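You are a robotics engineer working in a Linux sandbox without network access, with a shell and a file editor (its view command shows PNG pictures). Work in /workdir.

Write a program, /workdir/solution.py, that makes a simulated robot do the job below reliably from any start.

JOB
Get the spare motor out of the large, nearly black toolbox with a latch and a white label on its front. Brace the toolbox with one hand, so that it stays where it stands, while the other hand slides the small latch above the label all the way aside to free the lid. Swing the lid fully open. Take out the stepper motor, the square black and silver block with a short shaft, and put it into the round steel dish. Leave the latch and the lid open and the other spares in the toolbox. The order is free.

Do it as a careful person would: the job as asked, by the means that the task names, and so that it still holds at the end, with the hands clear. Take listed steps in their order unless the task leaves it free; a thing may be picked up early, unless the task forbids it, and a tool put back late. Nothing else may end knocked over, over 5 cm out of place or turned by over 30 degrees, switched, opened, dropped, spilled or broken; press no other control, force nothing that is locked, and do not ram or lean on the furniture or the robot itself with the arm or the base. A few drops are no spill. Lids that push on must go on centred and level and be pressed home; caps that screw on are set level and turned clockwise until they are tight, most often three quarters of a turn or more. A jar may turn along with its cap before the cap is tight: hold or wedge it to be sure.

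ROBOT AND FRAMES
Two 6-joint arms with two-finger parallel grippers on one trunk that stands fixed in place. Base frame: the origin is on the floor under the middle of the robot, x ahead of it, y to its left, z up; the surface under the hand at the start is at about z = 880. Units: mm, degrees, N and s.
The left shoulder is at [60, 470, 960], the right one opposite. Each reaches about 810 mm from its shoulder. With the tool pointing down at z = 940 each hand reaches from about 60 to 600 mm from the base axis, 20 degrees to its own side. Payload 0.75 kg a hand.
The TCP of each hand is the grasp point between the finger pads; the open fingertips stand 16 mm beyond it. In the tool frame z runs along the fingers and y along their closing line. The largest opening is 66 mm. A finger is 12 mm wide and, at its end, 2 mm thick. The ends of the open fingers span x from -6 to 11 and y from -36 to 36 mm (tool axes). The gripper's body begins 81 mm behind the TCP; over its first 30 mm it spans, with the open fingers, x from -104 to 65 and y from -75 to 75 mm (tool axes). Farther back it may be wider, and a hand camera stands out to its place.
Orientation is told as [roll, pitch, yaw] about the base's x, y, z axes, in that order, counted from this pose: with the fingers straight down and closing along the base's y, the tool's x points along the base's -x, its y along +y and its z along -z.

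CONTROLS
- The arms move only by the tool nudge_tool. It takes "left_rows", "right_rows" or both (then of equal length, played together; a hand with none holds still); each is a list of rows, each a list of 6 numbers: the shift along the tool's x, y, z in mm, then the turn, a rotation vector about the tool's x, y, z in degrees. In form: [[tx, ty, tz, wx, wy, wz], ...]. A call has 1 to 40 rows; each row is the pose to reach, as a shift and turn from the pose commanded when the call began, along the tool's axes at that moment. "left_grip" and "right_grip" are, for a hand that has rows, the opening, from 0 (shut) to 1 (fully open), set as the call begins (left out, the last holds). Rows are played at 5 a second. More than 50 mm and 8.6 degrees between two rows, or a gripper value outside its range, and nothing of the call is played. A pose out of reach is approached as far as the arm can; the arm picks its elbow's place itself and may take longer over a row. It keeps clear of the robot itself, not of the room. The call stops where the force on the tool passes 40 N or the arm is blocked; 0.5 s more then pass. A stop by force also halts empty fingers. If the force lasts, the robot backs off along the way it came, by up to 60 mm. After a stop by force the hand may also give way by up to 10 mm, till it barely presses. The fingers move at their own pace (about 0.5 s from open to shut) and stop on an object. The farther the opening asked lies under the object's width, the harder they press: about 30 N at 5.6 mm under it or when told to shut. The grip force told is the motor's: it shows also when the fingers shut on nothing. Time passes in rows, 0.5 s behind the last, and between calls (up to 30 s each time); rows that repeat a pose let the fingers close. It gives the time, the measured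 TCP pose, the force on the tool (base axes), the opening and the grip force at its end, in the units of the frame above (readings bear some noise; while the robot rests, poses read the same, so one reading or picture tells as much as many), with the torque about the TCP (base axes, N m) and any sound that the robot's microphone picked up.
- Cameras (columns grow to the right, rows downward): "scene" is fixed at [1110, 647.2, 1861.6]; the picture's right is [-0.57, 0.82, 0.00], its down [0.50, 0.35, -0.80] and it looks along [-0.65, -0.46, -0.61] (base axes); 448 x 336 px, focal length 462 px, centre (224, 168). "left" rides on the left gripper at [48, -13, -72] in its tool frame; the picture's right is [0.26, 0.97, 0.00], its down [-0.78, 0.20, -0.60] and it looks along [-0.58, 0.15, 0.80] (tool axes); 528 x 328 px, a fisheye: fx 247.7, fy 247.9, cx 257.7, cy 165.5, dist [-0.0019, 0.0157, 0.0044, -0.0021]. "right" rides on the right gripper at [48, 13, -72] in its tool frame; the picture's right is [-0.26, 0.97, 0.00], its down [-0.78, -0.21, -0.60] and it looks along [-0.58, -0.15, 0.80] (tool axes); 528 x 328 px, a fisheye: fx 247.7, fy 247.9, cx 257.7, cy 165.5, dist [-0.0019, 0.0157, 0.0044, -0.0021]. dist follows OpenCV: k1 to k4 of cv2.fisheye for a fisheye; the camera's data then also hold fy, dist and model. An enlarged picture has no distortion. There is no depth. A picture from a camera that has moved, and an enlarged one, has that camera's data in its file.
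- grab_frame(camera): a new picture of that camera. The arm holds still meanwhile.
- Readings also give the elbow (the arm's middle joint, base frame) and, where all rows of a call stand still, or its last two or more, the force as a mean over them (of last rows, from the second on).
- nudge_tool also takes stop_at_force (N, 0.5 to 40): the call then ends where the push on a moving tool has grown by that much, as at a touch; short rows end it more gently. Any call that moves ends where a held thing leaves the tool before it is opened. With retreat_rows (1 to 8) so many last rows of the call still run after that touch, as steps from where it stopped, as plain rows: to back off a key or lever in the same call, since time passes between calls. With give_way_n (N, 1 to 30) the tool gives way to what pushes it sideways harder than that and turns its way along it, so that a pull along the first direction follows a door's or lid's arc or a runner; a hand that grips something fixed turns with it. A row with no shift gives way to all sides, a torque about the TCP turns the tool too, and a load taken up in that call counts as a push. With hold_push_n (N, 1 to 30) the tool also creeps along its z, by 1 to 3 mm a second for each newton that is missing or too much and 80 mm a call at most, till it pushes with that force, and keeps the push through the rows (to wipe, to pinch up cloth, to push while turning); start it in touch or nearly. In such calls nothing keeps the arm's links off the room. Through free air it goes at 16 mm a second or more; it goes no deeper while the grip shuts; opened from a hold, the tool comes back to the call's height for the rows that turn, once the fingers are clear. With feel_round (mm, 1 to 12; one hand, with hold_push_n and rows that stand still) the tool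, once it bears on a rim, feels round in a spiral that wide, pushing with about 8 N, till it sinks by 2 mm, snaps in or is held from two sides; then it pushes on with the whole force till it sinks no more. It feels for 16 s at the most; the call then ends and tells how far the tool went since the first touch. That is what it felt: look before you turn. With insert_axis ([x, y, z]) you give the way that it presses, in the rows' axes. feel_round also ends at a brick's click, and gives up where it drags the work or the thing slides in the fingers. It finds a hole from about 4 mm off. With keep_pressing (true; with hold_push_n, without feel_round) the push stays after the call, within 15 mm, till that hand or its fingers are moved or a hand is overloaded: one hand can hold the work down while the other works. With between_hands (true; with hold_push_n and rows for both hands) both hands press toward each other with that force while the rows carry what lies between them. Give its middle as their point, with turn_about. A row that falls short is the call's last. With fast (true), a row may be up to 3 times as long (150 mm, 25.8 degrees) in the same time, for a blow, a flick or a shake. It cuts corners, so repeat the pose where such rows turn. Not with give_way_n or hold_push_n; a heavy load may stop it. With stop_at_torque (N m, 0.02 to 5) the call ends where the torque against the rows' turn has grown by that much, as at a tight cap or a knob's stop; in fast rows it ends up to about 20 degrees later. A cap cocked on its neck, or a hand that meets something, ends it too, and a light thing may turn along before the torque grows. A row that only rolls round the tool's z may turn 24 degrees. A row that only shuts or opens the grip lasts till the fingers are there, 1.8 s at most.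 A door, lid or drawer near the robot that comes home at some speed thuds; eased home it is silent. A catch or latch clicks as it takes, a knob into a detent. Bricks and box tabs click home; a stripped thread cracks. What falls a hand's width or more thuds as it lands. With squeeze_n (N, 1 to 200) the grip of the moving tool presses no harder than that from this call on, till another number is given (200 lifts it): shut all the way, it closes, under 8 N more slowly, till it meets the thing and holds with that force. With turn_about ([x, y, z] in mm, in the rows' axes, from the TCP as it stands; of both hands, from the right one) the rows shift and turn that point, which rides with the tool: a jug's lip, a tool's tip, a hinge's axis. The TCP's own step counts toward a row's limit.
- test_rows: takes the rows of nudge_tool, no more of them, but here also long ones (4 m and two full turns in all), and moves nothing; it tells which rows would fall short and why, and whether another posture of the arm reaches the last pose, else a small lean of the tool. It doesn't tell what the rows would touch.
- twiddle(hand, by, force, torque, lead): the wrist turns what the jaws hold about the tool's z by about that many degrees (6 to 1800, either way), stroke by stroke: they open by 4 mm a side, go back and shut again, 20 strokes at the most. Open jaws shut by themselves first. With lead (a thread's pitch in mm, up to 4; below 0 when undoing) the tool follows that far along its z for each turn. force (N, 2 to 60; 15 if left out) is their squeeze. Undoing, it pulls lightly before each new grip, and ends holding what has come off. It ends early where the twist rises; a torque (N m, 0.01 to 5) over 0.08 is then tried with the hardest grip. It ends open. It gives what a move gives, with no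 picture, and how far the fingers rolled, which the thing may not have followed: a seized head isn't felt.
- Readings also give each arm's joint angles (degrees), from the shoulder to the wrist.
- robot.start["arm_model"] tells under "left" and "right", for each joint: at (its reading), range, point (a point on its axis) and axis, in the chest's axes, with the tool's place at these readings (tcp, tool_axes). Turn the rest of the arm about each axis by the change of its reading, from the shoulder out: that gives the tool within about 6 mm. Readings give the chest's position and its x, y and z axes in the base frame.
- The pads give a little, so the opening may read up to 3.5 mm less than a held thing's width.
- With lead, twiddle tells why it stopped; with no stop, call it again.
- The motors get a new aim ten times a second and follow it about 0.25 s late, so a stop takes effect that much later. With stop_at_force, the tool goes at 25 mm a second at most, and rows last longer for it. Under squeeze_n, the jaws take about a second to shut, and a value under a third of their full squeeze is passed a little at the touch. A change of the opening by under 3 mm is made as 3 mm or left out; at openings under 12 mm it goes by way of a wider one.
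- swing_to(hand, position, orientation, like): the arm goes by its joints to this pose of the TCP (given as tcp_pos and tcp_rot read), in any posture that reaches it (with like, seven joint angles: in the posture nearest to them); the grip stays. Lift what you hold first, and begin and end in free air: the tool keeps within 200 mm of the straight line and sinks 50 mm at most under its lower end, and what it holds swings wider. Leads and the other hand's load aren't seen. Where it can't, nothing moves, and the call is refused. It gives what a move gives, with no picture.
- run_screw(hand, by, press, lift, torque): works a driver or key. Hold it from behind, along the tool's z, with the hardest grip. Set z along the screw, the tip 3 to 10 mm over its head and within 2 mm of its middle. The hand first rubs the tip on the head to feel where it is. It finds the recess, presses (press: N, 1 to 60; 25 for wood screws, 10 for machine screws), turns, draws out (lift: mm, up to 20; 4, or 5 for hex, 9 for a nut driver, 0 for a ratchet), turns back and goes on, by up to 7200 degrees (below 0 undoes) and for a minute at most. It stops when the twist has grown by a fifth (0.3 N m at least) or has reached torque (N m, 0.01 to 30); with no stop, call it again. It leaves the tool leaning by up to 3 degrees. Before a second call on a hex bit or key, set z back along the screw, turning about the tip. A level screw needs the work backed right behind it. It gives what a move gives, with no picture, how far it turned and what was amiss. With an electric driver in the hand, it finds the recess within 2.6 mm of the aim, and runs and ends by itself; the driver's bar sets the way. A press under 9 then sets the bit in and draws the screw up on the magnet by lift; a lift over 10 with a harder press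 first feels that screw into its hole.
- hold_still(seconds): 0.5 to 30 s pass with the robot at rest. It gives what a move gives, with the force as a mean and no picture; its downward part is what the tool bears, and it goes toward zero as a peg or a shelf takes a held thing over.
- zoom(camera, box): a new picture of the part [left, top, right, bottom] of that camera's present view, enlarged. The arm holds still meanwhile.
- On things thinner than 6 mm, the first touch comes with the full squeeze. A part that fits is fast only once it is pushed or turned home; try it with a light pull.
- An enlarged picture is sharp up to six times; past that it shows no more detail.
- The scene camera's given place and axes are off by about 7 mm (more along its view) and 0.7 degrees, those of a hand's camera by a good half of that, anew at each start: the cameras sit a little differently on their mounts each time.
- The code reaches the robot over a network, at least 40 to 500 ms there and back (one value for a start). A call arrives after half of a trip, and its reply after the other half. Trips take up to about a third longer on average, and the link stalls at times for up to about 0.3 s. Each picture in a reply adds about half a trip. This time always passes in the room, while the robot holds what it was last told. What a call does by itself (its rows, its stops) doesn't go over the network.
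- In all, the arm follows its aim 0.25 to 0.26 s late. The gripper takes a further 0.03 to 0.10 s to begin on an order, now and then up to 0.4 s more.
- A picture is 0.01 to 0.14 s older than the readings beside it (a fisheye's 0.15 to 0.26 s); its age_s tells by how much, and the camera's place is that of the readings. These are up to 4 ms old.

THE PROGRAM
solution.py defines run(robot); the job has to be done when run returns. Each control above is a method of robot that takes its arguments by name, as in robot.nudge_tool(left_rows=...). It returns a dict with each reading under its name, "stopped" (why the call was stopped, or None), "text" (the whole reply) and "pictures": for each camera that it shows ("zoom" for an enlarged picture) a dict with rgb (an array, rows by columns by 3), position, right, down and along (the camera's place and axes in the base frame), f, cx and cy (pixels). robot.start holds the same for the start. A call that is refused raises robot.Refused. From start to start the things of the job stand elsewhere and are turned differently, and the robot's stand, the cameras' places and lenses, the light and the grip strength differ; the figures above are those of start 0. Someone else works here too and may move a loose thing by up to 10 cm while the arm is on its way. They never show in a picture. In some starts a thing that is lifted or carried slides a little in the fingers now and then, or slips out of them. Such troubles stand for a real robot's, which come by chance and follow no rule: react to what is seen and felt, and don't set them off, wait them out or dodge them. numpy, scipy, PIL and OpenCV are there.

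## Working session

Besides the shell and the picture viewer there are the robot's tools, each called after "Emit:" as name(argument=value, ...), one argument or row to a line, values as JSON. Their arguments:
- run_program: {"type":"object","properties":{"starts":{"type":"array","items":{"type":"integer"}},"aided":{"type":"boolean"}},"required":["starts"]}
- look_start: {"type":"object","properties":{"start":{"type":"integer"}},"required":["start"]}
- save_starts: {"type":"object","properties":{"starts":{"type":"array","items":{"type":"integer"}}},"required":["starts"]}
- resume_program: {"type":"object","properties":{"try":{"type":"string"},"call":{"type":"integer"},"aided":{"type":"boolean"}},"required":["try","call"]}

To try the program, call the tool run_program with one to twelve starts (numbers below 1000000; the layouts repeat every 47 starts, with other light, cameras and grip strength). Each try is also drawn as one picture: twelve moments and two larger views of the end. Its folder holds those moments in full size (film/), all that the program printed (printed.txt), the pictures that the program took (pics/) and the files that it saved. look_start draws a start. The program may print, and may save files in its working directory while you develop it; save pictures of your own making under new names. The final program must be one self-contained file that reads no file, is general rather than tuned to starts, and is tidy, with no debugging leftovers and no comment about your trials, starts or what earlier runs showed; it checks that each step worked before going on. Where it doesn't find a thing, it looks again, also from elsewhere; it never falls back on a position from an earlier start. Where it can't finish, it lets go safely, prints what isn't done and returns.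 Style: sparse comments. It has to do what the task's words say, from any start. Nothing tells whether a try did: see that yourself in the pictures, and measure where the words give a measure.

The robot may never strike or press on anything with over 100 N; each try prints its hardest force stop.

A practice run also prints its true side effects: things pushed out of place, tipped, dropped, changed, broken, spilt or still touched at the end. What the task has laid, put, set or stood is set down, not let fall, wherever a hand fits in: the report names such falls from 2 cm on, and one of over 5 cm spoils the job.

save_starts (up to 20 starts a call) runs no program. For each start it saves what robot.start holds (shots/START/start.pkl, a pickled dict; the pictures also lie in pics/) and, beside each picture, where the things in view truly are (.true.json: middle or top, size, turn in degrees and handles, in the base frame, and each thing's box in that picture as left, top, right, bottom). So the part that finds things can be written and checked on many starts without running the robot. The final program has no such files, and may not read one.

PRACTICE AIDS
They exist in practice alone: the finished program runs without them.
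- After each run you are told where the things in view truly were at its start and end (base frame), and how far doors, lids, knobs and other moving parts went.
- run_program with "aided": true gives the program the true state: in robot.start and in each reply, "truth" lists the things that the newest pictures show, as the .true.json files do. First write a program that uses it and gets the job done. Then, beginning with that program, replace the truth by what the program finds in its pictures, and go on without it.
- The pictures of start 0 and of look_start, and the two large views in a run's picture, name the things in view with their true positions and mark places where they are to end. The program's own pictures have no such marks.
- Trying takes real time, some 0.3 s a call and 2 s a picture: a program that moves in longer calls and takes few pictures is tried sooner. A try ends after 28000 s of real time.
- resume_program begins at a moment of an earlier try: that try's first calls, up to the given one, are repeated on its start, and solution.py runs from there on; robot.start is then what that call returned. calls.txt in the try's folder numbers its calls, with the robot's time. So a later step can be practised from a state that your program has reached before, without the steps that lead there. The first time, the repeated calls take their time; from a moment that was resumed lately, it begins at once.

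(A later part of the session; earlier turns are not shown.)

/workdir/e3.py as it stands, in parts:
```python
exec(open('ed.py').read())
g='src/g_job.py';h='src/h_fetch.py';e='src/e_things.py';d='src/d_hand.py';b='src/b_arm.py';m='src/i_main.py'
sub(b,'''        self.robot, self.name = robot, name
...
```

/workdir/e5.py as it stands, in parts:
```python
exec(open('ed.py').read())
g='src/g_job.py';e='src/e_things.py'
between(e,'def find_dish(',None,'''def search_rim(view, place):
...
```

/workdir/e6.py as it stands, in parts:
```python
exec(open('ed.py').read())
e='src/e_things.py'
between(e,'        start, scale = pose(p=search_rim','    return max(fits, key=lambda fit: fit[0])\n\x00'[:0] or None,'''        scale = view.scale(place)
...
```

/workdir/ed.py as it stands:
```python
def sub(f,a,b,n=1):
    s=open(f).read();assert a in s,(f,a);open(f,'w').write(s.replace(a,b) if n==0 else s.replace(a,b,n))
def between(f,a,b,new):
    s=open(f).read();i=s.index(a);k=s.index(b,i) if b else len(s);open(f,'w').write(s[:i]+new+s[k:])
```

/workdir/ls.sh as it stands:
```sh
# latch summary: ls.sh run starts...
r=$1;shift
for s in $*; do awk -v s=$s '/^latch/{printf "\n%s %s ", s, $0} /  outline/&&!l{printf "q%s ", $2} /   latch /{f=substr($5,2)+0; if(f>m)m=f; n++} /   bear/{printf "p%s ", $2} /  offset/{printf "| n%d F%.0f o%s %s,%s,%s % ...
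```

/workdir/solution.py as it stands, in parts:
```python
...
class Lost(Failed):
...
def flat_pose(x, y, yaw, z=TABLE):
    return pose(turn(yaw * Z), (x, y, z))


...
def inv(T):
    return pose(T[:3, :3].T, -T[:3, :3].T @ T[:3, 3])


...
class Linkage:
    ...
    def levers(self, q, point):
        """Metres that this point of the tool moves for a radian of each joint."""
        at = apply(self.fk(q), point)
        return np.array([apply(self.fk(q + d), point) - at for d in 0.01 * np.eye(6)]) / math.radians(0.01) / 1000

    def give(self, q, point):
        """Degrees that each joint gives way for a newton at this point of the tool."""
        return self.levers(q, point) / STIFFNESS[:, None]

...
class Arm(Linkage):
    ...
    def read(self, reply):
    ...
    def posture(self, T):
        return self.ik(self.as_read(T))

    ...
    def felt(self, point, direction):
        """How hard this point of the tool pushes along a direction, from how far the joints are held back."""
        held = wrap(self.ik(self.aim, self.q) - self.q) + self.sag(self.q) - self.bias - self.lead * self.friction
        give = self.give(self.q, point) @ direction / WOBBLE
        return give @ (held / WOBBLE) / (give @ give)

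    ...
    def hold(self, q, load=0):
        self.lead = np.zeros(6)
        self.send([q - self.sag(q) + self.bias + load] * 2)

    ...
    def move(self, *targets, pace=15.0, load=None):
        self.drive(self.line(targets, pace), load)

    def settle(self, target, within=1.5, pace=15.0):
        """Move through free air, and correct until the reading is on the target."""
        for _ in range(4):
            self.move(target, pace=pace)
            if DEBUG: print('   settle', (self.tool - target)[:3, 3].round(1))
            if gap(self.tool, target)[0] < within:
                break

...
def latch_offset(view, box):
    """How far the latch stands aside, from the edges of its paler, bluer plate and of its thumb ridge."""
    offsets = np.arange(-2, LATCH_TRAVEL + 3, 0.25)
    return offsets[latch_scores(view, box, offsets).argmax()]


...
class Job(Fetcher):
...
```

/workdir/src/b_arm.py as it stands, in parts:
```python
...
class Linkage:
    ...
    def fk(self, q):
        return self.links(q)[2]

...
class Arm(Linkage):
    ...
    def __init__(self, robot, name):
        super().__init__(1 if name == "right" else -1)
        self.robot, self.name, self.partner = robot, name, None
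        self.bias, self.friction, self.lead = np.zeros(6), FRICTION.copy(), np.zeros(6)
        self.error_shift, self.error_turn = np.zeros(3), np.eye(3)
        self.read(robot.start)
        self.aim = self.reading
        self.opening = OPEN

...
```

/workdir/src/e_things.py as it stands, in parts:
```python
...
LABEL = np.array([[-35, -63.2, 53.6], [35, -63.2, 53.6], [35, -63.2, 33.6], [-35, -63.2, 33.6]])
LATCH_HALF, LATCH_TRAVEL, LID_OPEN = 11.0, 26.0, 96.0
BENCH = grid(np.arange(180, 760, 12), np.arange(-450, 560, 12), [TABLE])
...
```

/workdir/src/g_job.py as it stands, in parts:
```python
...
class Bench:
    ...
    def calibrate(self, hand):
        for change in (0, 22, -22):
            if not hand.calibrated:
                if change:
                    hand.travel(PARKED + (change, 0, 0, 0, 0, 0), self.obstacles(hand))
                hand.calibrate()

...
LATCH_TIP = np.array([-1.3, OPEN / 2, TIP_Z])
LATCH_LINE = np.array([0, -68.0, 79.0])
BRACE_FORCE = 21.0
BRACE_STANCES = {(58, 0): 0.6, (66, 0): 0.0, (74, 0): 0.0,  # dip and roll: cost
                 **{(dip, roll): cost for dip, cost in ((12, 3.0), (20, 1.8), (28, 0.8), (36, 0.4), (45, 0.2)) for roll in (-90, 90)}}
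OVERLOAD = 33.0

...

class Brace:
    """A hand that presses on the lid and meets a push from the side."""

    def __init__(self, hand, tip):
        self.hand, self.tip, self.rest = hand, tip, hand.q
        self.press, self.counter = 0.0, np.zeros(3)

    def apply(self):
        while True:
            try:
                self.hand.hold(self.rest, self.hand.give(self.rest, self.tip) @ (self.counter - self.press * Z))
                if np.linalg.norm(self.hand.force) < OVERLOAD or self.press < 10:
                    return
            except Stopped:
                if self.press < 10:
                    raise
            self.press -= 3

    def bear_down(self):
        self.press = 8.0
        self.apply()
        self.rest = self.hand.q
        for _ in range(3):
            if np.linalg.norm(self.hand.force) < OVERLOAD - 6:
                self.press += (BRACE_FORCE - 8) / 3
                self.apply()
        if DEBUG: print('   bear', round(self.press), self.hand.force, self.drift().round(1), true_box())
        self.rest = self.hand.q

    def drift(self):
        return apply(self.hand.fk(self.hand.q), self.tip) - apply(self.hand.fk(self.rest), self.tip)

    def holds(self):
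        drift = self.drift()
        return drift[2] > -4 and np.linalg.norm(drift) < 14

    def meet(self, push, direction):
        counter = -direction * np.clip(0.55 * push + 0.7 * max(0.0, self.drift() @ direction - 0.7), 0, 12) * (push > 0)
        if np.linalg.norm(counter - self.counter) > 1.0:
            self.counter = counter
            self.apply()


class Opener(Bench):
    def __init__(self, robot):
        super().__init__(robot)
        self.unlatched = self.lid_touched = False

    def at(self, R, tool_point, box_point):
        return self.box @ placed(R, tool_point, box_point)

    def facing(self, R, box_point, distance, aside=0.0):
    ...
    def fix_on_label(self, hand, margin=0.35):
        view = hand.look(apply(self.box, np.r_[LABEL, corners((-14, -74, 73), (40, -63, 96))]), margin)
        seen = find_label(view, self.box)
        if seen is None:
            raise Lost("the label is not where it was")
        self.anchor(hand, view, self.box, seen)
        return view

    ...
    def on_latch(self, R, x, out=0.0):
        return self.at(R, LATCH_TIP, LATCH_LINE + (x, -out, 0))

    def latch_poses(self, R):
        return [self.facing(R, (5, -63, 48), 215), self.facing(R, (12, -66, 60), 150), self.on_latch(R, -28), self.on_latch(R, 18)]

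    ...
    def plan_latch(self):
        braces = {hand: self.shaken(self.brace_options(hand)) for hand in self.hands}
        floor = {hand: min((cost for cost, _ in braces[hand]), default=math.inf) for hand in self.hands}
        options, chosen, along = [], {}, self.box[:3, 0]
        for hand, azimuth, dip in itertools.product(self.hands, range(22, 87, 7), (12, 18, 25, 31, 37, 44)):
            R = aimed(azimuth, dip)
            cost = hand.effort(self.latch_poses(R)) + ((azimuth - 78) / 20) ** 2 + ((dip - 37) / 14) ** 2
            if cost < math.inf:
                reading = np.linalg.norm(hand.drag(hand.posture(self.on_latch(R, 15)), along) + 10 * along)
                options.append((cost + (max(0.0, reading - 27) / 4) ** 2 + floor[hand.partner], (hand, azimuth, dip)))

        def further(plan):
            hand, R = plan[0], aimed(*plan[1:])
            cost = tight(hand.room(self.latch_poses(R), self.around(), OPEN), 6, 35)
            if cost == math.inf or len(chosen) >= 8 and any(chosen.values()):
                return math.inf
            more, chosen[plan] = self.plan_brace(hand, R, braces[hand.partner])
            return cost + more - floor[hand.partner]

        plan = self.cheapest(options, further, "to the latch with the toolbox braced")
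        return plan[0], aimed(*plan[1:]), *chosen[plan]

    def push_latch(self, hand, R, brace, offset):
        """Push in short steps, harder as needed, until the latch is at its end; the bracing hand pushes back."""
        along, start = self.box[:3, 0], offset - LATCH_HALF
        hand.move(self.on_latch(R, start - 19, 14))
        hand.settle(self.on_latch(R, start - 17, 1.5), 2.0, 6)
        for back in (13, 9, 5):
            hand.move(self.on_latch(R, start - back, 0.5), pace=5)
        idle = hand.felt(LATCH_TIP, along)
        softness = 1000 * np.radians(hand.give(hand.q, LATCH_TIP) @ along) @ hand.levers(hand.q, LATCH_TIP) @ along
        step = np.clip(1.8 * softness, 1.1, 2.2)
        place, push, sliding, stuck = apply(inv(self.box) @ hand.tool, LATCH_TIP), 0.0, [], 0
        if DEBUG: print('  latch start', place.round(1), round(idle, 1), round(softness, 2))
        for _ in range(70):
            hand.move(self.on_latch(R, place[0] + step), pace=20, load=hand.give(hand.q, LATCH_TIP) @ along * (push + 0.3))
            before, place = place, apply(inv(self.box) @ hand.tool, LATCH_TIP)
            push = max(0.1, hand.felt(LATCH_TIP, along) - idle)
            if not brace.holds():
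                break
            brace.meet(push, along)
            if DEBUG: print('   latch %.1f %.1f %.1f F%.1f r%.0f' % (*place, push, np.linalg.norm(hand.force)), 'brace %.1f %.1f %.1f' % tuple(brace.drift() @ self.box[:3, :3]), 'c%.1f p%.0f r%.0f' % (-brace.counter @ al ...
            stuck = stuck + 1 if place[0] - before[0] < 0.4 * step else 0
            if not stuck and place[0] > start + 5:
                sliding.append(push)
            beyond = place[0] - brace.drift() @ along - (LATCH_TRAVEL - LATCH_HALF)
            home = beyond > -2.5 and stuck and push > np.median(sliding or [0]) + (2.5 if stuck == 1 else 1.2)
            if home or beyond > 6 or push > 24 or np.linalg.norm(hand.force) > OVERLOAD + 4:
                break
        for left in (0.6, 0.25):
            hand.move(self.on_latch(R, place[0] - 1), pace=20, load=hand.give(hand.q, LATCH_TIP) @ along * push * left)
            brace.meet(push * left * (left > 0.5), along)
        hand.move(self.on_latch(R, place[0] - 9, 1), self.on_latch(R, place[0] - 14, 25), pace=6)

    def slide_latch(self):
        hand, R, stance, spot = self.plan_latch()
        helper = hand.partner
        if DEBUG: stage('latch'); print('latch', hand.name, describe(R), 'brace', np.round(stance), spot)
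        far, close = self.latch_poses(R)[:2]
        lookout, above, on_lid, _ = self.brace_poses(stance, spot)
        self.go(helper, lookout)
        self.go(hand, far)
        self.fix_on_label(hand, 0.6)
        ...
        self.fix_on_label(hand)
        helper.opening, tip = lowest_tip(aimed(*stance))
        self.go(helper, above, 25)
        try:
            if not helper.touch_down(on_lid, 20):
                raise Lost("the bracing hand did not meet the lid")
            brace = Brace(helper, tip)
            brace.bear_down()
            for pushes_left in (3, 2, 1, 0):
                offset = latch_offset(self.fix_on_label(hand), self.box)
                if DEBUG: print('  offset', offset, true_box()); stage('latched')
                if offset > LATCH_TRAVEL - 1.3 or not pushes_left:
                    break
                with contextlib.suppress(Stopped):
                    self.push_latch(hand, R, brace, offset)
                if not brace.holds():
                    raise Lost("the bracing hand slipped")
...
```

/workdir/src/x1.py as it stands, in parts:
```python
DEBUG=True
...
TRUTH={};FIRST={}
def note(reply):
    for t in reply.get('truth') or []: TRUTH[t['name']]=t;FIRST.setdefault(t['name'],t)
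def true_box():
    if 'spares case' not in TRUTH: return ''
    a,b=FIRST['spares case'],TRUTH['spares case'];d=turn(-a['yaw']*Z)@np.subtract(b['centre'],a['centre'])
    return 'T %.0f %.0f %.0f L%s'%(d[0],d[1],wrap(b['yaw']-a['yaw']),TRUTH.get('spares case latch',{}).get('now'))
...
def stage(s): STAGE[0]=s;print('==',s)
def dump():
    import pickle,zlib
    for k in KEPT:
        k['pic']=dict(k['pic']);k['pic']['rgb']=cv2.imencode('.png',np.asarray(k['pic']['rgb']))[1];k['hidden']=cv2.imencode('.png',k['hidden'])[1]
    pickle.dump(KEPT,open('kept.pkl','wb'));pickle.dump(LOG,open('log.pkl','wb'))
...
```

```bash
cd /workdir; cp -r src src_bak3; python3 - <<'E'
exec(open('ed.py').read())
f='src/g_job.py'
sub(f,"LATCH_LINE = np.array([0, -68.0, 79.0])\nBRACE_FORCE = 21.0","LATCH_LINE = np.array([0, -72.0, 85.0])\nBRACE_FORCE = 28.0")
sub(f,"OVERLOAD = 33.0","OVERLOAD = 37.0")
between(f,"    def apply(self):\n        while True:","    def drift(self):",'''    def apply(self):
        while True:
            try:
                return self.hand.hold(self.rest, self.hand.give(self.rest, self.tip) @ (self.counter - self.press * Z))
            except Stopped:
                if self.press < 12:
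                    raise
            self.press -= 4

    def bear_down(self):
        self.press = 8.0
        self.apply()
        self.rest = self.hand.q
        for _ in range(3):
            self.press += (BRACE_FORCE - 8) / 3
            self.apply()
        if DEBUG: print('   bear', round(self.press), self.hand.force, self.drift().round(1), true_box())
        self.rest = self.hand.q

''')
sub(f,"np.clip(0.55 * push + 0.7 * max(0.0, self.drift() @ direction - 0.7), 0, 12)","np.clip(0.45 * push + 0.7 * max(0.0, self.drift() @ direction - 0.7), 0, 10)")
between(f,"    def push_latch(self","    def slide_latch(self)",'''    def push_latch(self, hand, R, brace, offset):
        """Push the thumb ridge in short steps, harder as needed, until the latch is at its end; the bracing hand pushes back."""
        along, start = self.box[:3, 0], offset - RIDGE_HALF
        hand.move(self.on_latch(R, start - 23, 16))
        hand.settle(self.on_latch(R, start - 21, 6), 2.0, 6)
        for back in (17, 13, 9):
            hand.move(self.on_latch(R, start - back, 5.5), pace=5)
        idle = hand.felt(LATCH_TIP, along)
        hand.move(self.on_latch(R, start - 6, 1), pace=2, load=0)
        softness = 1000 * np.radians(hand.give(hand.q, LATCH_TIP) @ along) @ hand.levers(hand.q, LATCH_TIP) @ along
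        step = np.clip(1.8 * softness, 1.1, 2.2)
        place, push, sliding, stuck = apply(inv(self.box) @ hand.tool, LATCH_TIP), 0.0, [], 0
        if DEBUG: print('  latch start', place.round(1), round(idle, 1), round(softness, 2))
        for _ in range(70):
            hand.move(self.on_latch(R, place[0] + step), pace=20, load=hand.give(hand.q, LATCH_TIP) @ along * (push + 0.3))
            before, place = place, apply(inv(self.box) @ hand.tool, LATCH_TIP)
            push = max(0.1, hand.felt(LATCH_TIP, along) - idle)
            if not brace.holds():
                break
            brace.meet(push, along)
            if DEBUG: print('   latch %.1f %.1f %.1f F%.1f r%.0f' % (*place, push, np.linalg.norm(hand.force)), 'brace %.1f %.1f %.1f' % tuple(brace.drift() @ self.box[:3, :3]), 'c%.1f p%.0f r%.0f' % (-brace.counter @ along, brace.press, np.linalg.norm(brace.hand.force)), true_box())
            stuck = stuck + 1 if place[0] - before[0] < 0.4 * step else 0
            if not stuck and place[0] > start + 5:
                sliding.append(push)
            beyond = place[0] - brace.drift() @ along - (LATCH_TRAVEL - RIDGE_HALF)
            home = stuck and push > np.median(sliding or [math.inf]) + (5 if beyond < -2.5 else 2.5 if stuck == 1 else 1.2)
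            if home or beyond > 6 or push > 26 or np.linalg.norm(hand.force) > OVERLOAD:
                break
        for left in (0.6, 0.25):
            hand.move(self.on_latch(R, place[0] - 1), pace=20, load=hand.give(hand.q, LATCH_TIP) @ along * push * left)
            brace.meet(push * left * (left > 0.5), along)
        hand.move(self.on_latch(R, place[0] - 7, 4), self.on_latch(R, place[0] - 14, 25), pace=6)

''')
sub(f,"self.on_latch(R, -28), self.on_latch(R, 18)]","self.on_latch(R, -24, 6), self.on_latch(R, 27)]")
sub(f,"hand.posture(self.on_latch(R, 15))","hand.posture(self.on_latch(R, 24))")
sub('src/e_things.py',"LATCH_HALF, LATCH_TRAVEL, LID_OPEN = 11.0, 26.0, 96.0","RIDGE_HALF, LATCH_TRAVEL, LID_OPEN = 2.2, 26.0, 96.0")
E
cat > src/y3.py <<'E'

def run(robot):
    import io,contextlib,traceback
    global JOB
    buf=io.StringIO()
    with contextlib.redirect_stdout(buf):
        try:
            j=JOB=Job(robot);note(robot.start)
            c=TRUTH['spares case'];j.box=flat_pose(*c['centre'][:2],c['yaw']);j.dish=flat_pose(*TRUTH['steel parts dish']['centre'][:2],0)
            for h in j.hands: j.calibrate(h)
            j.slide_latch()
        except Exception as e: traceback.print_exc(file=buf);print(repr(e))
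        finally: dump()
    s=buf.getvalue();open('out.txt','w').write(s);print(s.splitlines()[-1][:80])
E
grep -n LATCH_HALF src/*.py; cat src/[a-i]_*.py src/x1.py src/y3.py > solution.py
```

```text
(no output)
```

Emit:
run_program(
  starts=[105,107,109,111],
  aided=true,
)

```text
start 105: the program ran to its end; ended at 219 s after 230 calls; force stops 2, the hardest at 40 N; side effects: none; picture: runs/027_start105/film.png
truly, at the start (base frame, mm): spares case middle [417.0, -170.0, 924.0], turned -65.0 degrees; spares case latch middle [352.0, -199.0, 965.0], slid to 0.0 (shut 0.0, open 26.0); spares case lid middle [419.0, -168.0, 977.0], turned to -0.0 degrees (shut 0.0, open 96.0); steel parts dish middle [441.0, 266.0, 901.0], turned -147.0 degrees; frame corner middle [601.0, 313.0, 889.0], turned -90.0 degrees; glass wash jar middle [590.0, 670.0, 925.0], turned -90.0 degrees
truly, at the end (base frame, mm): spares case middle [419.0, -168.0, 924.0], turned -65.0 degrees; spares case latch middle [355.0, -199.0, 965.0], slid to 0.3 (shut 0.0, open 26.0); spares case lid middle [421.0, -167.0, 977.0], turned to -0.0 degrees (shut 0.0, open 96.0); steel parts dish middle [441.0, 266.0, 901.0], turned -147.0 degrees; frame corner middle [601.0, 313.0, 889.0], turned -90.0 degrees; glass wash jar middle [590.0, 670.0, 925.0], turned -90.0 degrees
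truly, parts that move: spares case latch slides from 0 (shut) to 26 (open) mm: 0 at the start, 0 to 0.3 on the way, 0.3 at the end; spares case lid turns from 0 (shut) to 96 (open) degrees: -0 at the start, -0 to -0 on the way, -0 at the end; frame corner screw turns from 0 (shut) to 1440 (open) degrees: -0 at the start, -0 to -0 on the way, -0 at the end; printer door turns from 0 (shut) to 100 (open) degrees: 57.1 at the start, 57.1 to 57.1 on the way, 57.1 at the end
Failed('the latch is not all the way aside')

start 107: the program ran to its end; ended at 98 s after 66 calls; force stops 1, the hardest at 40 N; side effects: none; picture: runs/027_start107/film.png
truly, at the start (base frame, mm): spares case middle [445.0, -142.0, 924.0], turned -65.0 degrees; spares case latch middle [380.0, -171.0, 965.0], slid to 0.0 (shut 0.0, open 26.0); spares case lid middle [447.0, -140.0, 977.0], turned to -0.0 degrees (shut 0.0, open 96.0); steel parts dish middle [336.0, 173.0, 901.0], turned -147.0 degrees; glass wash jar middle [540.0, 520.0, 925.0], turned -90.0 degrees; frame corner screw middle [520.0, 229.0, 902.0], turned to 0.0 degrees (shut 0.0, open 1440.0); wire brush middle [540.0, 740.0, 900.0], turned -87.0 degrees; frame corner middle [551.0, 207.0, 889.0], turned -90.0 degrees
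truly, at the end (base frame, mm): spares case middle [446.0, -139.0, 924.0], turned -64.0 degrees; spares case latch middle [393.0, -193.0, 965.0], slid to 26.0 (shut 0.0, open 26.0); spares case lid middle [448.0, -137.0, 977.0], turned to -0.0 degrees (shut 0.0, open 96.0); steel parts dish middle [336.0, 173.0, 901.0], turned -147.0 degrees; glass wash jar middle [540.0, 520.0, 925.0], turned -90.0 degrees; frame corner screw middle [520.0, 229.0, 902.0], turned to 0.0 degrees (shut 0.0, open 1440.0); wire brush middle [540.0, 740.0, 900.0], turned -87.0 degrees; frame corner middle [551.0, 207.0, 889.0], turned -90.0 degrees
truly, parts that move: spares case latch slides from 0 (shut) to 26 (open) mm: 0 at the start, 0 to 26 on the way, 26 at the end; spares case lid turns from 0 (shut) to 96 (open) degrees: -0 at the start, -0 to -0 on the way, -0 at the end; frame corner screw turns from 0 (shut) to 1440 (open) degrees: 0 at the start, 0 to 0 on the way, 0 at the end; printer door turns from 0 (shut) to 100 (open) degrees: 57.1 at the start, 57.1 to 57.1 on the way, 57.1 at the end
== latched

start 109: the program ran to its end; ended at 89 s after 62 calls; force stops 0; side effects: none; picture: runs/027_start109/film.png
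truly, at the start (base frame, mm): spares case middle [384.0, -85.0, 924.0], turned -114.0 degrees; spares case latch middle [320.0, -56.0, 965.0], slid to 0.0 (shut 0.0, open 26.0); spares case lid middle [387.0, -86.0, 977.0], turned to -0.0 degrees (shut 0.0, open 96.0); steel parts dish middle [373.0, 180.0, 901.0], turned -114.0 degrees; glass wash jar middle [540.0, 420.0, 925.0], turned -90.0 degrees; wire brush middle [540.0, 640.0, 900.0], turned -87.0 degrees; frame corner middle [551.0, 304.0, 889.0], turned -90.0 degrees; empty spool middle [655.0, 485.0, 903.0], turned -82.0 degrees
truly, at the end (base frame, mm): spares case middle [386.0, -88.0, 924.0], turned -112.0 degrees; spares case latch middle [311.0, -85.0, 965.0], slid to 26.0 (shut 0.0, open 26.0); spares case lid middle [388.0, -89.0, 977.0], turned to -0.0 degrees (shut 0.0, open 96.0); steel parts dish middle [373.0, 180.0, 901.0], turned -114.0 degrees
truly, parts that move: spares case latch slides from 0 (shut) to 26 (open) mm: 0 at the start, 0 to 26 on the way, 26 at the end; spares case lid turns from 0 (shut) to 96 (open) degrees: -0 at the start, -0 to -0 on the way, -0 at the end
== latched

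start 111: the program ran to its end; ended at 86 s after 63 calls; force stops 0; side effects: none; picture: runs/027_start111/film.png
truly, at the start (base frame, mm): spares case middle [459.0, -31.0, 924.0], turned -145.0 degrees; spares case latch middle [418.0, 27.0, 965.0], slid to 0.0 (shut 0.0, open 26.0); spares case lid middle [461.0, -33.0, 977.0], turned to -0.0 degrees (shut 0.0, open 96.0); steel parts dish middle [389.0, 240.0, 901.0], turned -45.0 degrees; glass wash jar middle [540.0, 520.0, 925.0], turned -90.0 degrees; frame corner middle [551.0, 254.0, 889.0], turned -90.0 degrees; wire brush middle [540.0, 740.0, 900.0], turned -87.0 degrees
truly, at the end (base frame, mm): spares case middle [457.0, -31.0, 924.0], turned -143.0 degrees; spares case latch middle [393.0, 10.0, 965.0], slid to 26.0 (shut 0.0, open 26.0); spares case lid middle [458.0, -33.0, 977.0], turned to -0.0 degrees (shut 0.0, open 96.0); steel parts dish middle [389.0, 240.0, 901.0], turned -45.0 degrees; frame corner middle [551.0, 254.0, 889.0], turned -90.0 degrees; orange test cube middle [725.0, 85.0, 890.0], turned -40.0 degrees; blue test cube middle [722.0, -2.0, 890.0], turned -90.0 degrees; white test cube middle [738.0, 40.0, 890.0], turned -65.0 degrees; glass wash jar middle [540.0, 520.0, 925.0], turned -90.0 degrees; filament dryer cord middle [809.0, 191.0, 891.0]; filament dryer dial middle [754.0, 380.0, 923.0], turned to 0.0 degrees (shut 0.0, open 180.0)
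truly, parts that move: spares case latch slides from 0 (shut) to 26 (open) mm: 0 at the start, 0 to 26 on the way, 26 at the end; spares case lid turns from 0 (shut) to 96 (open) degrees: -0 at the start, -0 to -0 on the way, -0 at the end; filament dryer dial turns from 0 (shut) to 180 (open) degrees: 0 at the start, 0 to 0 on the way, 0 at the end; frame corner screw turns from 0 (shut) to 1440 (open) degrees: -0 at the start, -0 to -0 on the way, -0 at the end
== latched
```

```bash
cd /workdir; cat > lv.sh <<'E'
# lv.sh run start [every]: compact push log
awk -v e=${3:-2} '/^latch/||/bear/||/offset/||/latch start/||/REPLY/{printf "\n%s ", substr($0,1,100);n=0} /anchor/{printf " A%s", substr($0,index($0,"["))} /^   latch /{if(n++%e==0)printf "(%.0f,%.0f,%.0f %s b%.0f %s,%s %s)", $2,$3,$4,$5,$8,$15,$17,$18}' runs/$1_start$2/out.txt | sed 's/  */ /g'; echo
E
sh ls.sh 027 105 107 109 111; sh lv.sh 027 105 3; sh lv.sh 027 107; sh lv.sh 027 111
```

```text
105 right (71, 37, 0) [ 1 36 -90.] [-72 -42 105] q0.76 p28 | n0 F0 o0.25 -1,0,0 L0.0 | n14 F29 o0.25 -2,2,0 L0.3 | n70 F2 o0.5 -1,2,0 L0.3 | n70 F1 o0.5 -1,3,0 L0.3 
107 right (71, 37, 0) [-12 36 -90.] [-72 -42 105] q0.6 p28 | n0 F0 o0.25 0,0,0 L0.0 | n18 F24 o26.25 -2,2,1 L26.0 
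109 left (78, 31, 0) [184 45 90.] [-50 -22 105] q0.75 p28 | n0 F0 o0.25 -1,1,0 L0.0 | n18 F18 o26.75 2,3,2 L26.0 
111 left (64, 31, 0) [196 66 0.] [ 50 -22 105] q0.78 p28 | n0 F0 o0.0 -1,-0,0 L0.0 | n20 F22 o26.25 2,-1,2 L26.0 

latch right (71, 37, 0) brace [ 1. 36. -90.] [-72 -42 105] A[ -1.9 -10.3 -12.3] [ 0.4 1.7 -1.6] 16 2 A[-0.5 39.4 14. ] [-0.4 0.3 -4.1] 42 4 A[-1.7 0.2 3.4] [0.5 0.4 0.1] 14 3
 bear 28 [ 1.1 -2. 27.5] [-0.4 2.1 -1.3] T -1 0 0 L0.0 A[1.9 0.2 0.3] [-0.1 0.1 0.1] 13 3
 offset 0.25 T -1 0 0 L0.0 
 latch start [ -9. -74.7 82.2] 0.3 1.46 (-8,-74,83 F2.2 b-0 -1,0 L0.0)(-4,-73,83 F4.9 b-1 -1,0 L0.0)
REPLY left stopped in row 2 (left hand): the force on the tool passed its limit at 40 N (the reading (-3,-73,84 F11.1 b-2 -1,0 L0.1)(-3,-74,84 F17.5 b-3 -2,0 L0.2)
REPLY left stopped in row 2 (left hand): the force on the tool passed its limit at 40 N (the reading (-3,-74,84 F20.0 b-5 -2,0 L0.3)(-3,-74,81 F28.6 b-5 -2,0 L0.3) A[-1.2 -0.9 -1.7] [-0.3 -0.2 -0.3] 15 3
 offset 0.25 T -2 2 0 L0.3 
 latch start [-15.4 -74. 85.1] 6.5 1.47 (-19,-73,85 F0.1 b-4 -2,0 L0.3)(-30,-74,84 F0.1 b-4 -2,0 L0.3)(-40,-74,86 F0.1 b-4 -2,0 L0.3)(-50,-75,86 F0.1 b-4 -2,0 L0.3)(-60,-75,85 F0.1 b-4 -2,0 L0.3)(-70,-76,86 F0.1 b-4 -2,0 L0.3)(-77,-76,85 F0.1 b-4 -2,0 L0.3)(-86,-76,86 F0.1 b-4 -2,0 L0.3)(-94,-76,86 F0.1 b-4 -2,0 L0.3)(-101,-77,86 F0.1 b-4 -2,0 L0.3)(-110,-77,87 F0.1 b-4 -2,0 L0.3)(-119,-77,87 F0.1 b-4 -2,0 L0.3)(-129,-78,87 F0.4 b-4 -2,0 L0.3)(-139,-78,87 F0.3 b-4 -1,0 L0.3)(-149,-79,87 F0.2 b-4 -1,0 L0.3)(-158,-78,87 F0.2 b-4 -1,0 L0.3)(-166,-80,87 F0.9 b-4 -1,0 L0.3)(-172,-79,87 F0.6 b-4 -1,0 L0.3)(-180,-80,87 F1.3 b-4 -1,0 L0.3)(-187,-79,87 F1.1 b-4 -1,0 L0.3)(-193,-80,87 F1.4 b-4 -1,0 L0.3)(-198,-81,87 F1.6 b-4 -1,0 L0.3)(-203,-80,88 F1.0 b-4 -1,0 L0.3)(-207,-81,87 F1.3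 b-3 -1,0 L0.3) A[-1.8 1.8 1.6] [ 0.3 0.1 -0.4] 13 3
 offset 0.5 T -1 2 0 L0.3 
 latch start [-17.7 -74.7 86. ] 7.6 1.47 (-22,-74,85 F0.1 b-3 -1,0 L0.3)(-33,-73,85 F0.1 b-3 -1,0 L0.3)(-46,-75,85 F0.1 b-3 -1,0 L0.3)(-56,-75,85 F0.1 b-3 -1,0 L0.3)(-67,-75,86 F0.1 b-3 -1,0 L0.3)(-80,-76,85 F0.1 b-3 -1,0 L0.3)(-91,-76,86 F0.1 b-3 -1,0 L0.3)(-101,-77,86 F0.1 b-3 -1,0 L0.3)(-112,-78,85 F0.1 b-3 -1,0 L0.3)(-124,-77,86 F0.1 b-3 -1,0 L0.3)(-135,-78,86 F0.1 b-3 -1,0 L0.3)(-149,-78,87 F0.1 b-3 -1,0 L0.3)(-163,-79,86 F0.1 b-3 -1,0 L0.3)(-175,-81,86 F0.1 b-3 -1,0 L0.3)(-184,-81,87 F0.1 b-3 -1,0 L0.3)(-193,-81,86 F0.1 b-3 -1,0 L0.3)(-204,-81,86 F0.1 b-3 -1,0 L0.3)(-215,-82,86 F0.2 b-3 -1,0 L0.3)(-226,-82,87 F0.3 b-3 -1,0 L0.3)
REPLY right None None 66.0 [ 1.1 -15.2 -1.7] (-227,-83,87 F0.1 b-3 -1,0 L0.3)(-227,-82,86 F0.1 b-3 -1,0 L0.3)(-228,-82,86 F0.1 b-3 -1,0 L0.3)(-228,-82,87 F0.1 b-3 -1,0 L0.3)(-228,-82,87 F0.1 b-3 -1,0 L0.3)
REPLY right None None 66.0 [-0.6 -7.1 -0.3] A[0.3 0.3 0.2] [ 0.1 -0.1 -0. ] 13 3
 offset 0.5 T -1 3 0 L0.3 

latch right (71, 37, 0) brace [-12. 36. -90.] [-72 -42 105] A[2.5 6. 0.3] [ 1.2 -2.1 0.5] 7 2 A[-5. 23.4 16.7] [-1.4 1.7 0.1] 29 2 A[-0.8 -0.5 0.6] [-0.4 0.3 0.2] 6 2
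 bear 28 [ 0.1 0.1 24.8] [-0.1 1. -1.1] T 0 0 0 L0.0 A[-0.3 0.7 0.4] [ 0. -0. 0.] 7 2
 offset 0.25 T 0 0 0 L0.0 
 latch start [ -8.6 -74.2 84.4] -0.1 1.58 (-8,-74,83 F2.4 b-0 0,0 L0.0)(-2,-72,83 F2.9 b-2 -0,0 L0.0)
REPLY left stopped in row 2 (left hand): the force on the tool passed its limit at 40 N (the reading (-2,-73,85 F4.7 b-2 -1,0 L0.0)(-3,-72,80 F10.0 b-3 -2,0 L0.1)(-3,-72,80 F14.8 b-3 -2,0 L0.2)(-2,-72,79 F18.3 b-4 -2,0 L1.7)(2,-72,79 F20.5 b-4 -2,0 L5.8)(13,-72,79 F19.3 b-4 -2,1 L15.8)(21,-72,80 F19.2 b-4 -2,1 L24.5)(23,-72,80 F23.7 b-4 -2,1 L26.0) A[-1.8 -1.9 -0.4] [ 0.1 -0.1 -0.7] 4 2
 offset 26.25 T -2 2 1 L26.0 

latch left (64, 31, 0) brace [196. 66. 0.] [ 50 -22 105] A[-0. -1.2 -2.2] [-0.6 0.6 -1. ] 3 1 A[-12.2 18.5 4.6] [-3.1 -1.9 -2.8] 23 5 A[-1.2 2.4 1.2] [ 0.1 -0.1 0.1] 2 1
 bear 28 [ 6. 9.3 27.8] [-0. -0.2 -0.2] T -1 -0 0 L0.0 A[-1.1 -2.6 -0.6] [ 0. -0.1 0.1] 3 1
 offset 0.0 T -1 -0 0 L0.0 
 latch start [-10.8 -73.3 83.7] -0.1 2.46 (-11,-72,84 F1.5 b0 -1,0 L0.0)(-10,-72,85 F4.1 b0 -1,0 L0.0)(-10,-72,85 F6.8 b0 -1,0 L0.1)(-9,-72,86 F9.2 b1 0,1 L0.1)(-9,-72,85 F12.1 b1 0,1 L0.2)(-8,-72,86 F14.8 b2 0,1 L0.3)(-2,-72,86 F16.1 b2 1,1 L5.1)(8,-73,85 F16.2 b3 2,2 L14.6)(19,-73,85 F16.6 b3 2,2 L25.3)(20,-73,85 F20.3 b3 2,2 L26.0) A[ 5.6 1. -0.5] [-0.1 0.1 -2.2] 4 3
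 offset 26.25 T 2 -1 2 L26.0 
```

```bash
cd /workdir; python3 - <<'E'
exec(open('ed.py').read())
sub('src/b_arm.py',"                self.aim = self.reading\n                raise","                self.aim, self.partner.aim = self.reading, self.partner.reading\n                raise")
f='src/g_job.py'
between(f,"class Brace:","class Opener",'''class Brace:
    """A hand that presses on the lid and meets a push from the side."""

    def __init__(self, hand, tip):
        self.hand, self.tip, self.rest = hand, tip, hand.q
        self.press, self.counter = BRACE_FORCE, np.zeros(6)

    def give(self, force):
        return self.hand.give(self.rest, self.tip) @ force

    def bear_down(self):
        """Press harder in steps, and less hard after a force stop."""
        self.counter = np.zeros(6)
        while True:
            try:
                for part in (0.3, 0.55, 0.8, 1):
                    self.hand.hold(self.rest, self.give(-part * self.press * Z))
                    self.rest = self.hand.q if part == 0.3 else self.rest
                break
            except Stopped:
                self.press -= 3
                if self.press < 12:
                    raise
        if DEBUG: print('   bear', round(self.press), self.hand.force, self.drift().round(1), true_box())
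        self.rest = self.hand.q

    def drift(self):
        return apply(self.hand.fk(self.hand.q), self.tip) - apply(self.hand.fk(self.rest), self.tip)

    def holds(self):
        drift = self.drift()
        return drift[2] > -4 and np.linalg.norm(drift) < 14

    def meet(self, push, direction):
        """Push back with the soft joints; shoulder and elbow are stiff enough."""
        force = np.clip(0.4 * push + 0.7 * max(0.0, self.drift() @ direction - 0.7), 0, 12) * (push > 0)
        counter = self.give(-force * direction) * (1, 0, 0, 1, 0, 1)
        if np.linalg.norm(self.hand.levers(self.rest, self.tip).T @ np.radians(counter - self.counter)) > 0.002:
            self.counter = counter
            self.hand.hold(self.rest, self.give(-self.press * Z) + counter)


''')
sub(f,"""'c%.1f p%.0f r%.0f' % (-brace.counter @ along, brace.press""","""'c%.1f p%.0f r%.0f' % (brace.counter[0], brace.press""")
sub(f,"            if not brace.holds():\n                break\n","            if not brace.holds() or place[0] < start - 18:\n                break\n")
sub(f,"""        hand.move(self.on_latch(R, place[0] - 7, 4), self.on_latch(R, place[0] - 14, 25), pace=6)
""","")
between(f,"            for pushes_left in (3, 2, 1, 0):","        finally:",'''            for pushes_left in range(4, -1, -1):
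                offset = latch_offset(self.fix_on_label(hand), self.box)
                if DEBUG: print('  offset', offset, true_box()); stage('latched')
                if offset > LATCH_TRAVEL - 1.3 or not pushes_left:
                    break
                try:
                    self.push_latch(hand, R, brace, offset)
                except Stopped:
                    brace.press -= 2
                    brace.bear_down()
                x = apply(inv(self.box) @ hand.tool, LATCH_TIP)[0]
                hand.move(self.on_latch(R, x - 7, 4), self.on_latch(R, x - 14, 25), pace=6)
                if not brace.holds():
                    raise Lost("the bracing hand slipped")
                brace.meet(0.0, X)
                hand.move(close)
''')
E
cat src/[a-i]_*.py src/x1.py src/y3.py > solution.py
```

```text
(no output)
```

Emit:
run_program(
  starts=[105,107,108],
  aided=true,
)

```text
start 105: the program ran to its end; ended at 70 s after 57 calls; force stops 0; side effects: none; picture: runs/028_start105/film.png
truly, at the start (base frame, mm): spares case middle [417.0, -170.0, 924.0], turned -65.0 degrees; spares case latch middle [352.0, -199.0, 965.0], slid to 0.0 (shut 0.0, open 26.0); spares case lid middle [419.0, -168.0, 977.0], turned to -0.0 degrees (shut 0.0, open 96.0); steel parts dish middle [441.0, 266.0, 901.0], turned -147.0 degrees; frame corner middle [601.0, 313.0, 889.0], turned -90.0 degrees; glass wash jar middle [590.0, 670.0, 925.0], turned -90.0 degrees
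truly, at the end (base frame, mm): spares case middle [419.0, -169.0, 924.0], turned -64.0 degrees; spares case latch middle [367.0, -224.0, 965.0], slid to 26.0 (shut 0.0, open 26.0); spares case lid middle [422.0, -168.0, 977.0], turned to -0.0 degrees (shut 0.0, open 96.0); steel parts dish middle [441.0, 266.0, 901.0], turned -147.0 degrees; frame corner middle [601.0, 313.0, 889.0], turned -90.0 degrees; glass wash jar middle [590.0, 670.0, 925.0], turned -90.0 degrees
truly, parts that move: spares case latch slides from 0 (shut) to 26 (open) mm: 0 at the start, 0 to 26 on the way, 26 at the end; spares case lid turns from 0 (shut) to 96 (open) degrees: -0 at the start, -0 to -0 on the way, -0 at the end; frame corner screw turns from 0 (shut) to 1440 (open) degrees: -0 at the start, -0 to -0 on the way, -0 at the end; printer door turns from 0 (shut) to 100 (open) degrees: 57.1 at the start, 57.1 to 57.1 on the way, 57.1 at the end
== latched

start 107: the program ran to its end; ended at 85 s after 56 calls; force stops 0; side effects: none; picture: runs/028_start107/film.png
truly, at the start (base frame, mm): spares case middle [445.0, -142.0, 924.0], turned -65.0 degrees; spares case latch middle [380.0, -171.0, 965.0], slid to 0.0 (shut 0.0, open 26.0); spares case lid middle [447.0, -140.0, 977.0], turned to -0.0 degrees (shut 0.0, open 96.0); steel parts dish middle [336.0, 173.0, 901.0], turned -147.0 degrees; glass wash jar middle [540.0, 520.0, 925.0], turned -90.0 degrees; frame corner screw middle [520.0, 229.0, 902.0], turned to 0.0 degrees (shut 0.0, open 1440.0); wire brush middle [540.0, 740.0, 900.0], turned -87.0 degrees; frame corner middle [551.0, 207.0, 889.0], turned -90.0 degrees
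truly, at the end (base frame, mm): spares case middle [446.0, -142.0, 924.0], turned -65.0 degrees; spares case latch middle [393.0, -196.0, 965.0], slid to 26.0 (shut 0.0, open 26.0); spares case lid middle [448.0, -141.0, 977.0], turned to -0.0 degrees (shut 0.0, open 96.0); steel parts dish middle [336.0, 173.0, 901.0], turned -147.0 degrees; glass wash jar middle [540.0, 520.0, 925.0], turned -90.0 degrees; frame corner screw middle [520.0, 229.0, 902.0], turned to 0.0 degrees (shut 0.0, open 1440.0); wire brush middle [540.0, 740.0, 900.0], turned -87.0 degrees; frame corner middle [551.0, 207.0, 889.0], turned -90.0 degrees
truly, parts that move: spares case latch slides from 0 (shut) to 26 (open) mm: 0 at the start, 0 to 26 on the way, 26 at the end; spares case lid turns from 0 (shut) to 96 (open) degrees: -0 at the start, -0 to -0 on the way, -0 at the end; frame corner screw turns from 0 (shut) to 1440 (open) degrees: 0 at the start, 0 to 0 on the way, 0 at the end; printer door turns from 0 (shut) to 100 (open) degrees: 57.1 at the start, 57.1 to 57.1 on the way, 57.1 at the end
== latched

start 108: the program ran to its end; ended at 76 s after 52 calls; force stops 0; side effects: none; picture: runs/028_start108/film.png
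truly, at the start (base frame, mm): spares case middle [491.0, -96.0, 924.0], turned -68.0 degrees; spares case latch middle [425.0, -122.0, 965.0], slid to 0.0 (shut 0.0, open 26.0); spares case lid middle [493.0, -95.0, 977.0], turned to -0.0 degrees (shut 0.0, open 96.0); steel parts dish middle [449.0, 249.0, 901.0], turned -133.0 degrees; glass wash jar middle [540.0, 520.0, 925.0], turned -90.0 degrees; wire brush middle [540.0, 740.0, 900.0], turned -87.0 degrees; frame corner middle [648.0, 350.0, 889.0], turned -90.0 degrees
truly, at the end (base frame, mm): spares case middle [491.0, -97.0, 924.0], turned -68.0 degrees; spares case latch middle [435.0, -148.0, 965.0], slid to 26.0 (shut 0.0, open 26.0); spares case lid middle [493.0, -96.0, 977.0], turned to -0.0 degrees (shut 0.0, open 96.0); steel parts dish middle [449.0, 249.0, 901.0], turned -133.0 degrees; glass wash jar middle [540.0, 520.0, 925.0], turned -90.0 degrees; wire brush middle [540.0, 740.0, 900.0], turned -87.0 degrees; frame corner middle [648.0, 350.0, 889.0], turned -90.0 degrees; blue test cube middle [722.0, -2.0, 890.0], turned -90.0 degrees
truly, parts that move: spares case latch slides from 0 (shut) to 26 (open) mm: 0 at the start, 0 to 26 on the way, 26 at the end; spares case lid turns from 0 (shut) to 96 (open) degrees: -0 at the start, -0 to -0 on the way, -0 at the end; frame corner screw turns from 0 (shut) to 1440 (open) degrees: -0 at the start, -0 to -0 on the way, -0 at the end; printer door turns from 0 (shut) to 100 (open) degrees: 57.1 at the start, 57.1 to 57.1 on the way, 57.1 at the end
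== latched
```

```bash
cd /workdir; sh ls.sh 028 105 107 108; sh lv.sh 028 105 | tail -2; for s in 112 100 110; do echo; echo "#### $s"; sed -n '/== seek/,$p' runs/024_start$s/out.txt | grep -v 'settle\|sight\|label\|  dish [lr]\|touch\|^plan' | cut -c1-100 | head -42 | tr '\n' '|' | sed 's/  */ /g'; done
```

```text
105 right (71, 37, 0) [ 1 36 -90.] [-72 -42 105] q0.74 p28 | n0 F0 o0.25 0,0,0 L0.0 | n20 F19 o26.5 1,2,1 L26.0 
107 right (71, 37, 0) [-12 36 -90.] [-72 -42 105] q0.59 p28 | n0 F0 o0.25 1,-0,0 L0.0 | n19 F16 o26.25 0,1,0 L26.0 
108 right (78, 37, 0) [ -3 36 -90.] [-72 -42 105] q0.71 p28 | n0 F0 o0.5 1,1,0 L0.0 | n16 F20 o26.25 2,0,0 L26.0 
 latch start [ -9.6 -74.7 82.3] 0.3 1.46 (-9,-74,82 F1.9 b-0 0,0 L0.0)(-3,-74,83 F1.6 b-0 0,0 L0.0)(-2,-74,84 F4.5 b-0 -0,0 L0.0)(-2,-74,84 F8.5 b-0 -0,0 L0.1)(-2,-74,83 F12.7 b-0 -0,0 L0.5)(1,-74,83 F15.5 b-0 -0,0 L2.5)(8,-73,83 F14.8 b-0 -0,0 L9.2)(15,-73,83 F14.6 b0 -0,1 L16.2)(22,-73,83 F14.5 b0 -0,1 L22.9)(26,-73,83 F16.5 b0 -0,1 L26.0) A[-2.7 -0.6 -1.5] [ 0.2 -0.2 -0.9] 15 3
 offset 26.5 T 1 2 1 L26.0 

#### 112
== seek| outline 0.73| anchor right [1.2 7.4 0.3] [-3.8 -2. 1.8] 8 5| motor 0.96 [-84. -24.6 43.3] 7| body 0.55 [-84.1 -23.2 39. ]|== pick|pick right 22.0 (66, 74, 21) 2.4| outline 0.79| anchor right [ 2.2 -1. -4.8] [-0.5 -0.4 -0.8] 9 5| motor 0.26 [-84.7 -8.5 31.9] -43|Setback: the motor is not where it was|== survey|SURVEY box [ 570. -100.] -58 dish [492. 263.] lid 96.0|== seek| outline 0.73| anchor right [-0.3 5.6 1.6] [-3. -2.6 1.8] 6 4| motor 0.95 [-84. -24. 45.6] 7| body 0.52 [-84.4 -23.7 39. ]|== pick|pick right 22.0 (56, 74, 21) 1.4| outline 0.85| anchor right [ 3.1 1.2 -5.5] [-1.2 -0.1 -0.9] 8 5| motor 0.34 [-71.7 14. 39.3] -43|Setback: the motor is not where it was|== survey|SURVEY box [ 570. -100.]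 -57 dish [471. 266.] lid 96.0|== seek| outline 0.76| anchor right [0.2 7.5 0.1] [-3.7 -2.3 1.8] 8 5| motor 0.97 [-84. -24.2 43.3] 7| body 0.52 [-84.1 -24. 39. ]|== pick|pick right 22.0 (66, 74, 21) 2.4| outline 0.8| anchor right [ 2.4 -1. -4.7] [-0.6 -0.2 -0.7] 8 5| motor 0.18 [-82.6 -15.3 37.3] -41|Setback: the motor is not where it was|== survey|SURVEY box [ 570. -100.] -58 dish [493. 263.] lid 96.0|== seek| outline 0.75| anchor right [-0.7 13.2 -1.8] [-4.5 -2.7 1.6] 13 6|
#### 100
== seek| outline 0.71| anchor right [ 6.7 3.9 -0.1] [ 0.5 2.3 -0.5] 8 2| motor 0.98 [-84.2 -19.9 34.5] 5| body 0.69 [-81.8 -21.2 39. ]|== pick|pick right 22.0 (148, 64, 13) 7.3| outline 0.65| anchor right [-0.9 -1.6 8. ] [1.1 0.1 1.6] 10 3| motor 0.92 [-87.1 -20.1 37.1] 5| shift [ 2.2 -1.9 1.9] 0.0| motor 0.22 [-88. -17.8 27.3] 24|Setback: the motor is not where it was|== survey|SURVEY box [ 516. -151.] -43 dish [386. 119.] lid 96.0|== seek| outline 0.78| anchor right [12.4 1.9 3. ] [0.7 4.1 0.1] 13 4| motor 0.98 [-84.2 -21.9 39.3] 6| body 0.68 [-82.8 -21.5 39. ]|== pick|pick right 16.0 (148, 64, 13) 8.3| outline 0.61| anchor right [ 0.3 -2.5 7.8] [ 0.6 -0.1 1.4] 17 4| motor 0.94 [-82.1 -22.6 40.3] 6| shift [-1. 1.8 -1.3] -0.1| motor 0.31 [-82.8 -20.7 30.5] 35|Setback: the motor is not where it was|== survey|SURVEY box [ 514. -151.] -44 dish [385. 120.] lid 96.0|== seek| outline 0.74| anchor right [5.9 3.3 0.5] [ 0.5 2.3 -0.4] 7 2| motor 0.98 [-83.9 -19.9 35.3] 5| body 0.69 [-81.8 -21.1 39. ]|== pick|pick right 22.0 (148, 64, 13) 7.5| outline 0.65| anchor right [-2.5 -0. 7.2] [ 1. -0. 1.] 9 3| motor 0.92 [-88.2 -19.3 36.1] 5| shift [ 2.8 -3.3 2.9] 0.5| motor 0.71 [-79.5 -20.5 39.6] 6|
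#### 110
== seek| outline 0.85| anchor right [ 3.6 -0.5 -2.1] [-3.1 -1.4 1.8] 4 4| motor 0.98 [-84. -22.5 39.7] 6| body 0.8 [-83.3 -21.5 39. ]|== pick|pick right 22.0 (115, 75, 0) 7.1| outline 0.56| anchor right [-1. -2.1 -1.7] [-0. 0.5 0.9] 5 4| motor 0.95 [-84.1 -21.9 39.4] 6| shift [ 0.7 -0.7 -0.4] 0.2| motor 0.95 [-83.2 -20.9 38.3] 6| shift [-0.6 -0.1 0.7] 0.3| at grasp [-0. 0.2 0.5]| width 4.3|== put|put (67, 75, 0) [280. 40. 937.]| down [ 1.8 1.3 -0.6] 4.3|== seek| motor 0.98 [-242.8 -11.3 33. ] -41|== pick|pick left 58.0 (-112, 90, 0) 11.0| motor 0.98 [-243. -7.8 33.8] -40| shift [-3.8 -0.7 2.2] -0.6| motor 0.98 [-242. -10.9 35.9] -41| shift [-1.2 1.2 0.1] 0.1| at grasp [ 1.5 1.6 -1.5]| width 0.0|Setback: the motor is not in the fingers|== survey|SURVEY box [ 367. -175.] -71 dish [434. 154.] lid 96.0|== seek| motor 0.98 [-301.7 44.3 32.4] 37|== pick|pick left 58.0 (-34, 75, 180) 10.3| motor 0.98 [-299.6 48.9 31.9] 37| shift [-6.3 0.3 4.1] -0.7| motor 0.98 [-300.6 44.6 35.7] 37| shift [-1.9 0.8 0.3] -0.3| at grasp [ 0.2 0.2 -0.7]| width 34.6|== put|
```

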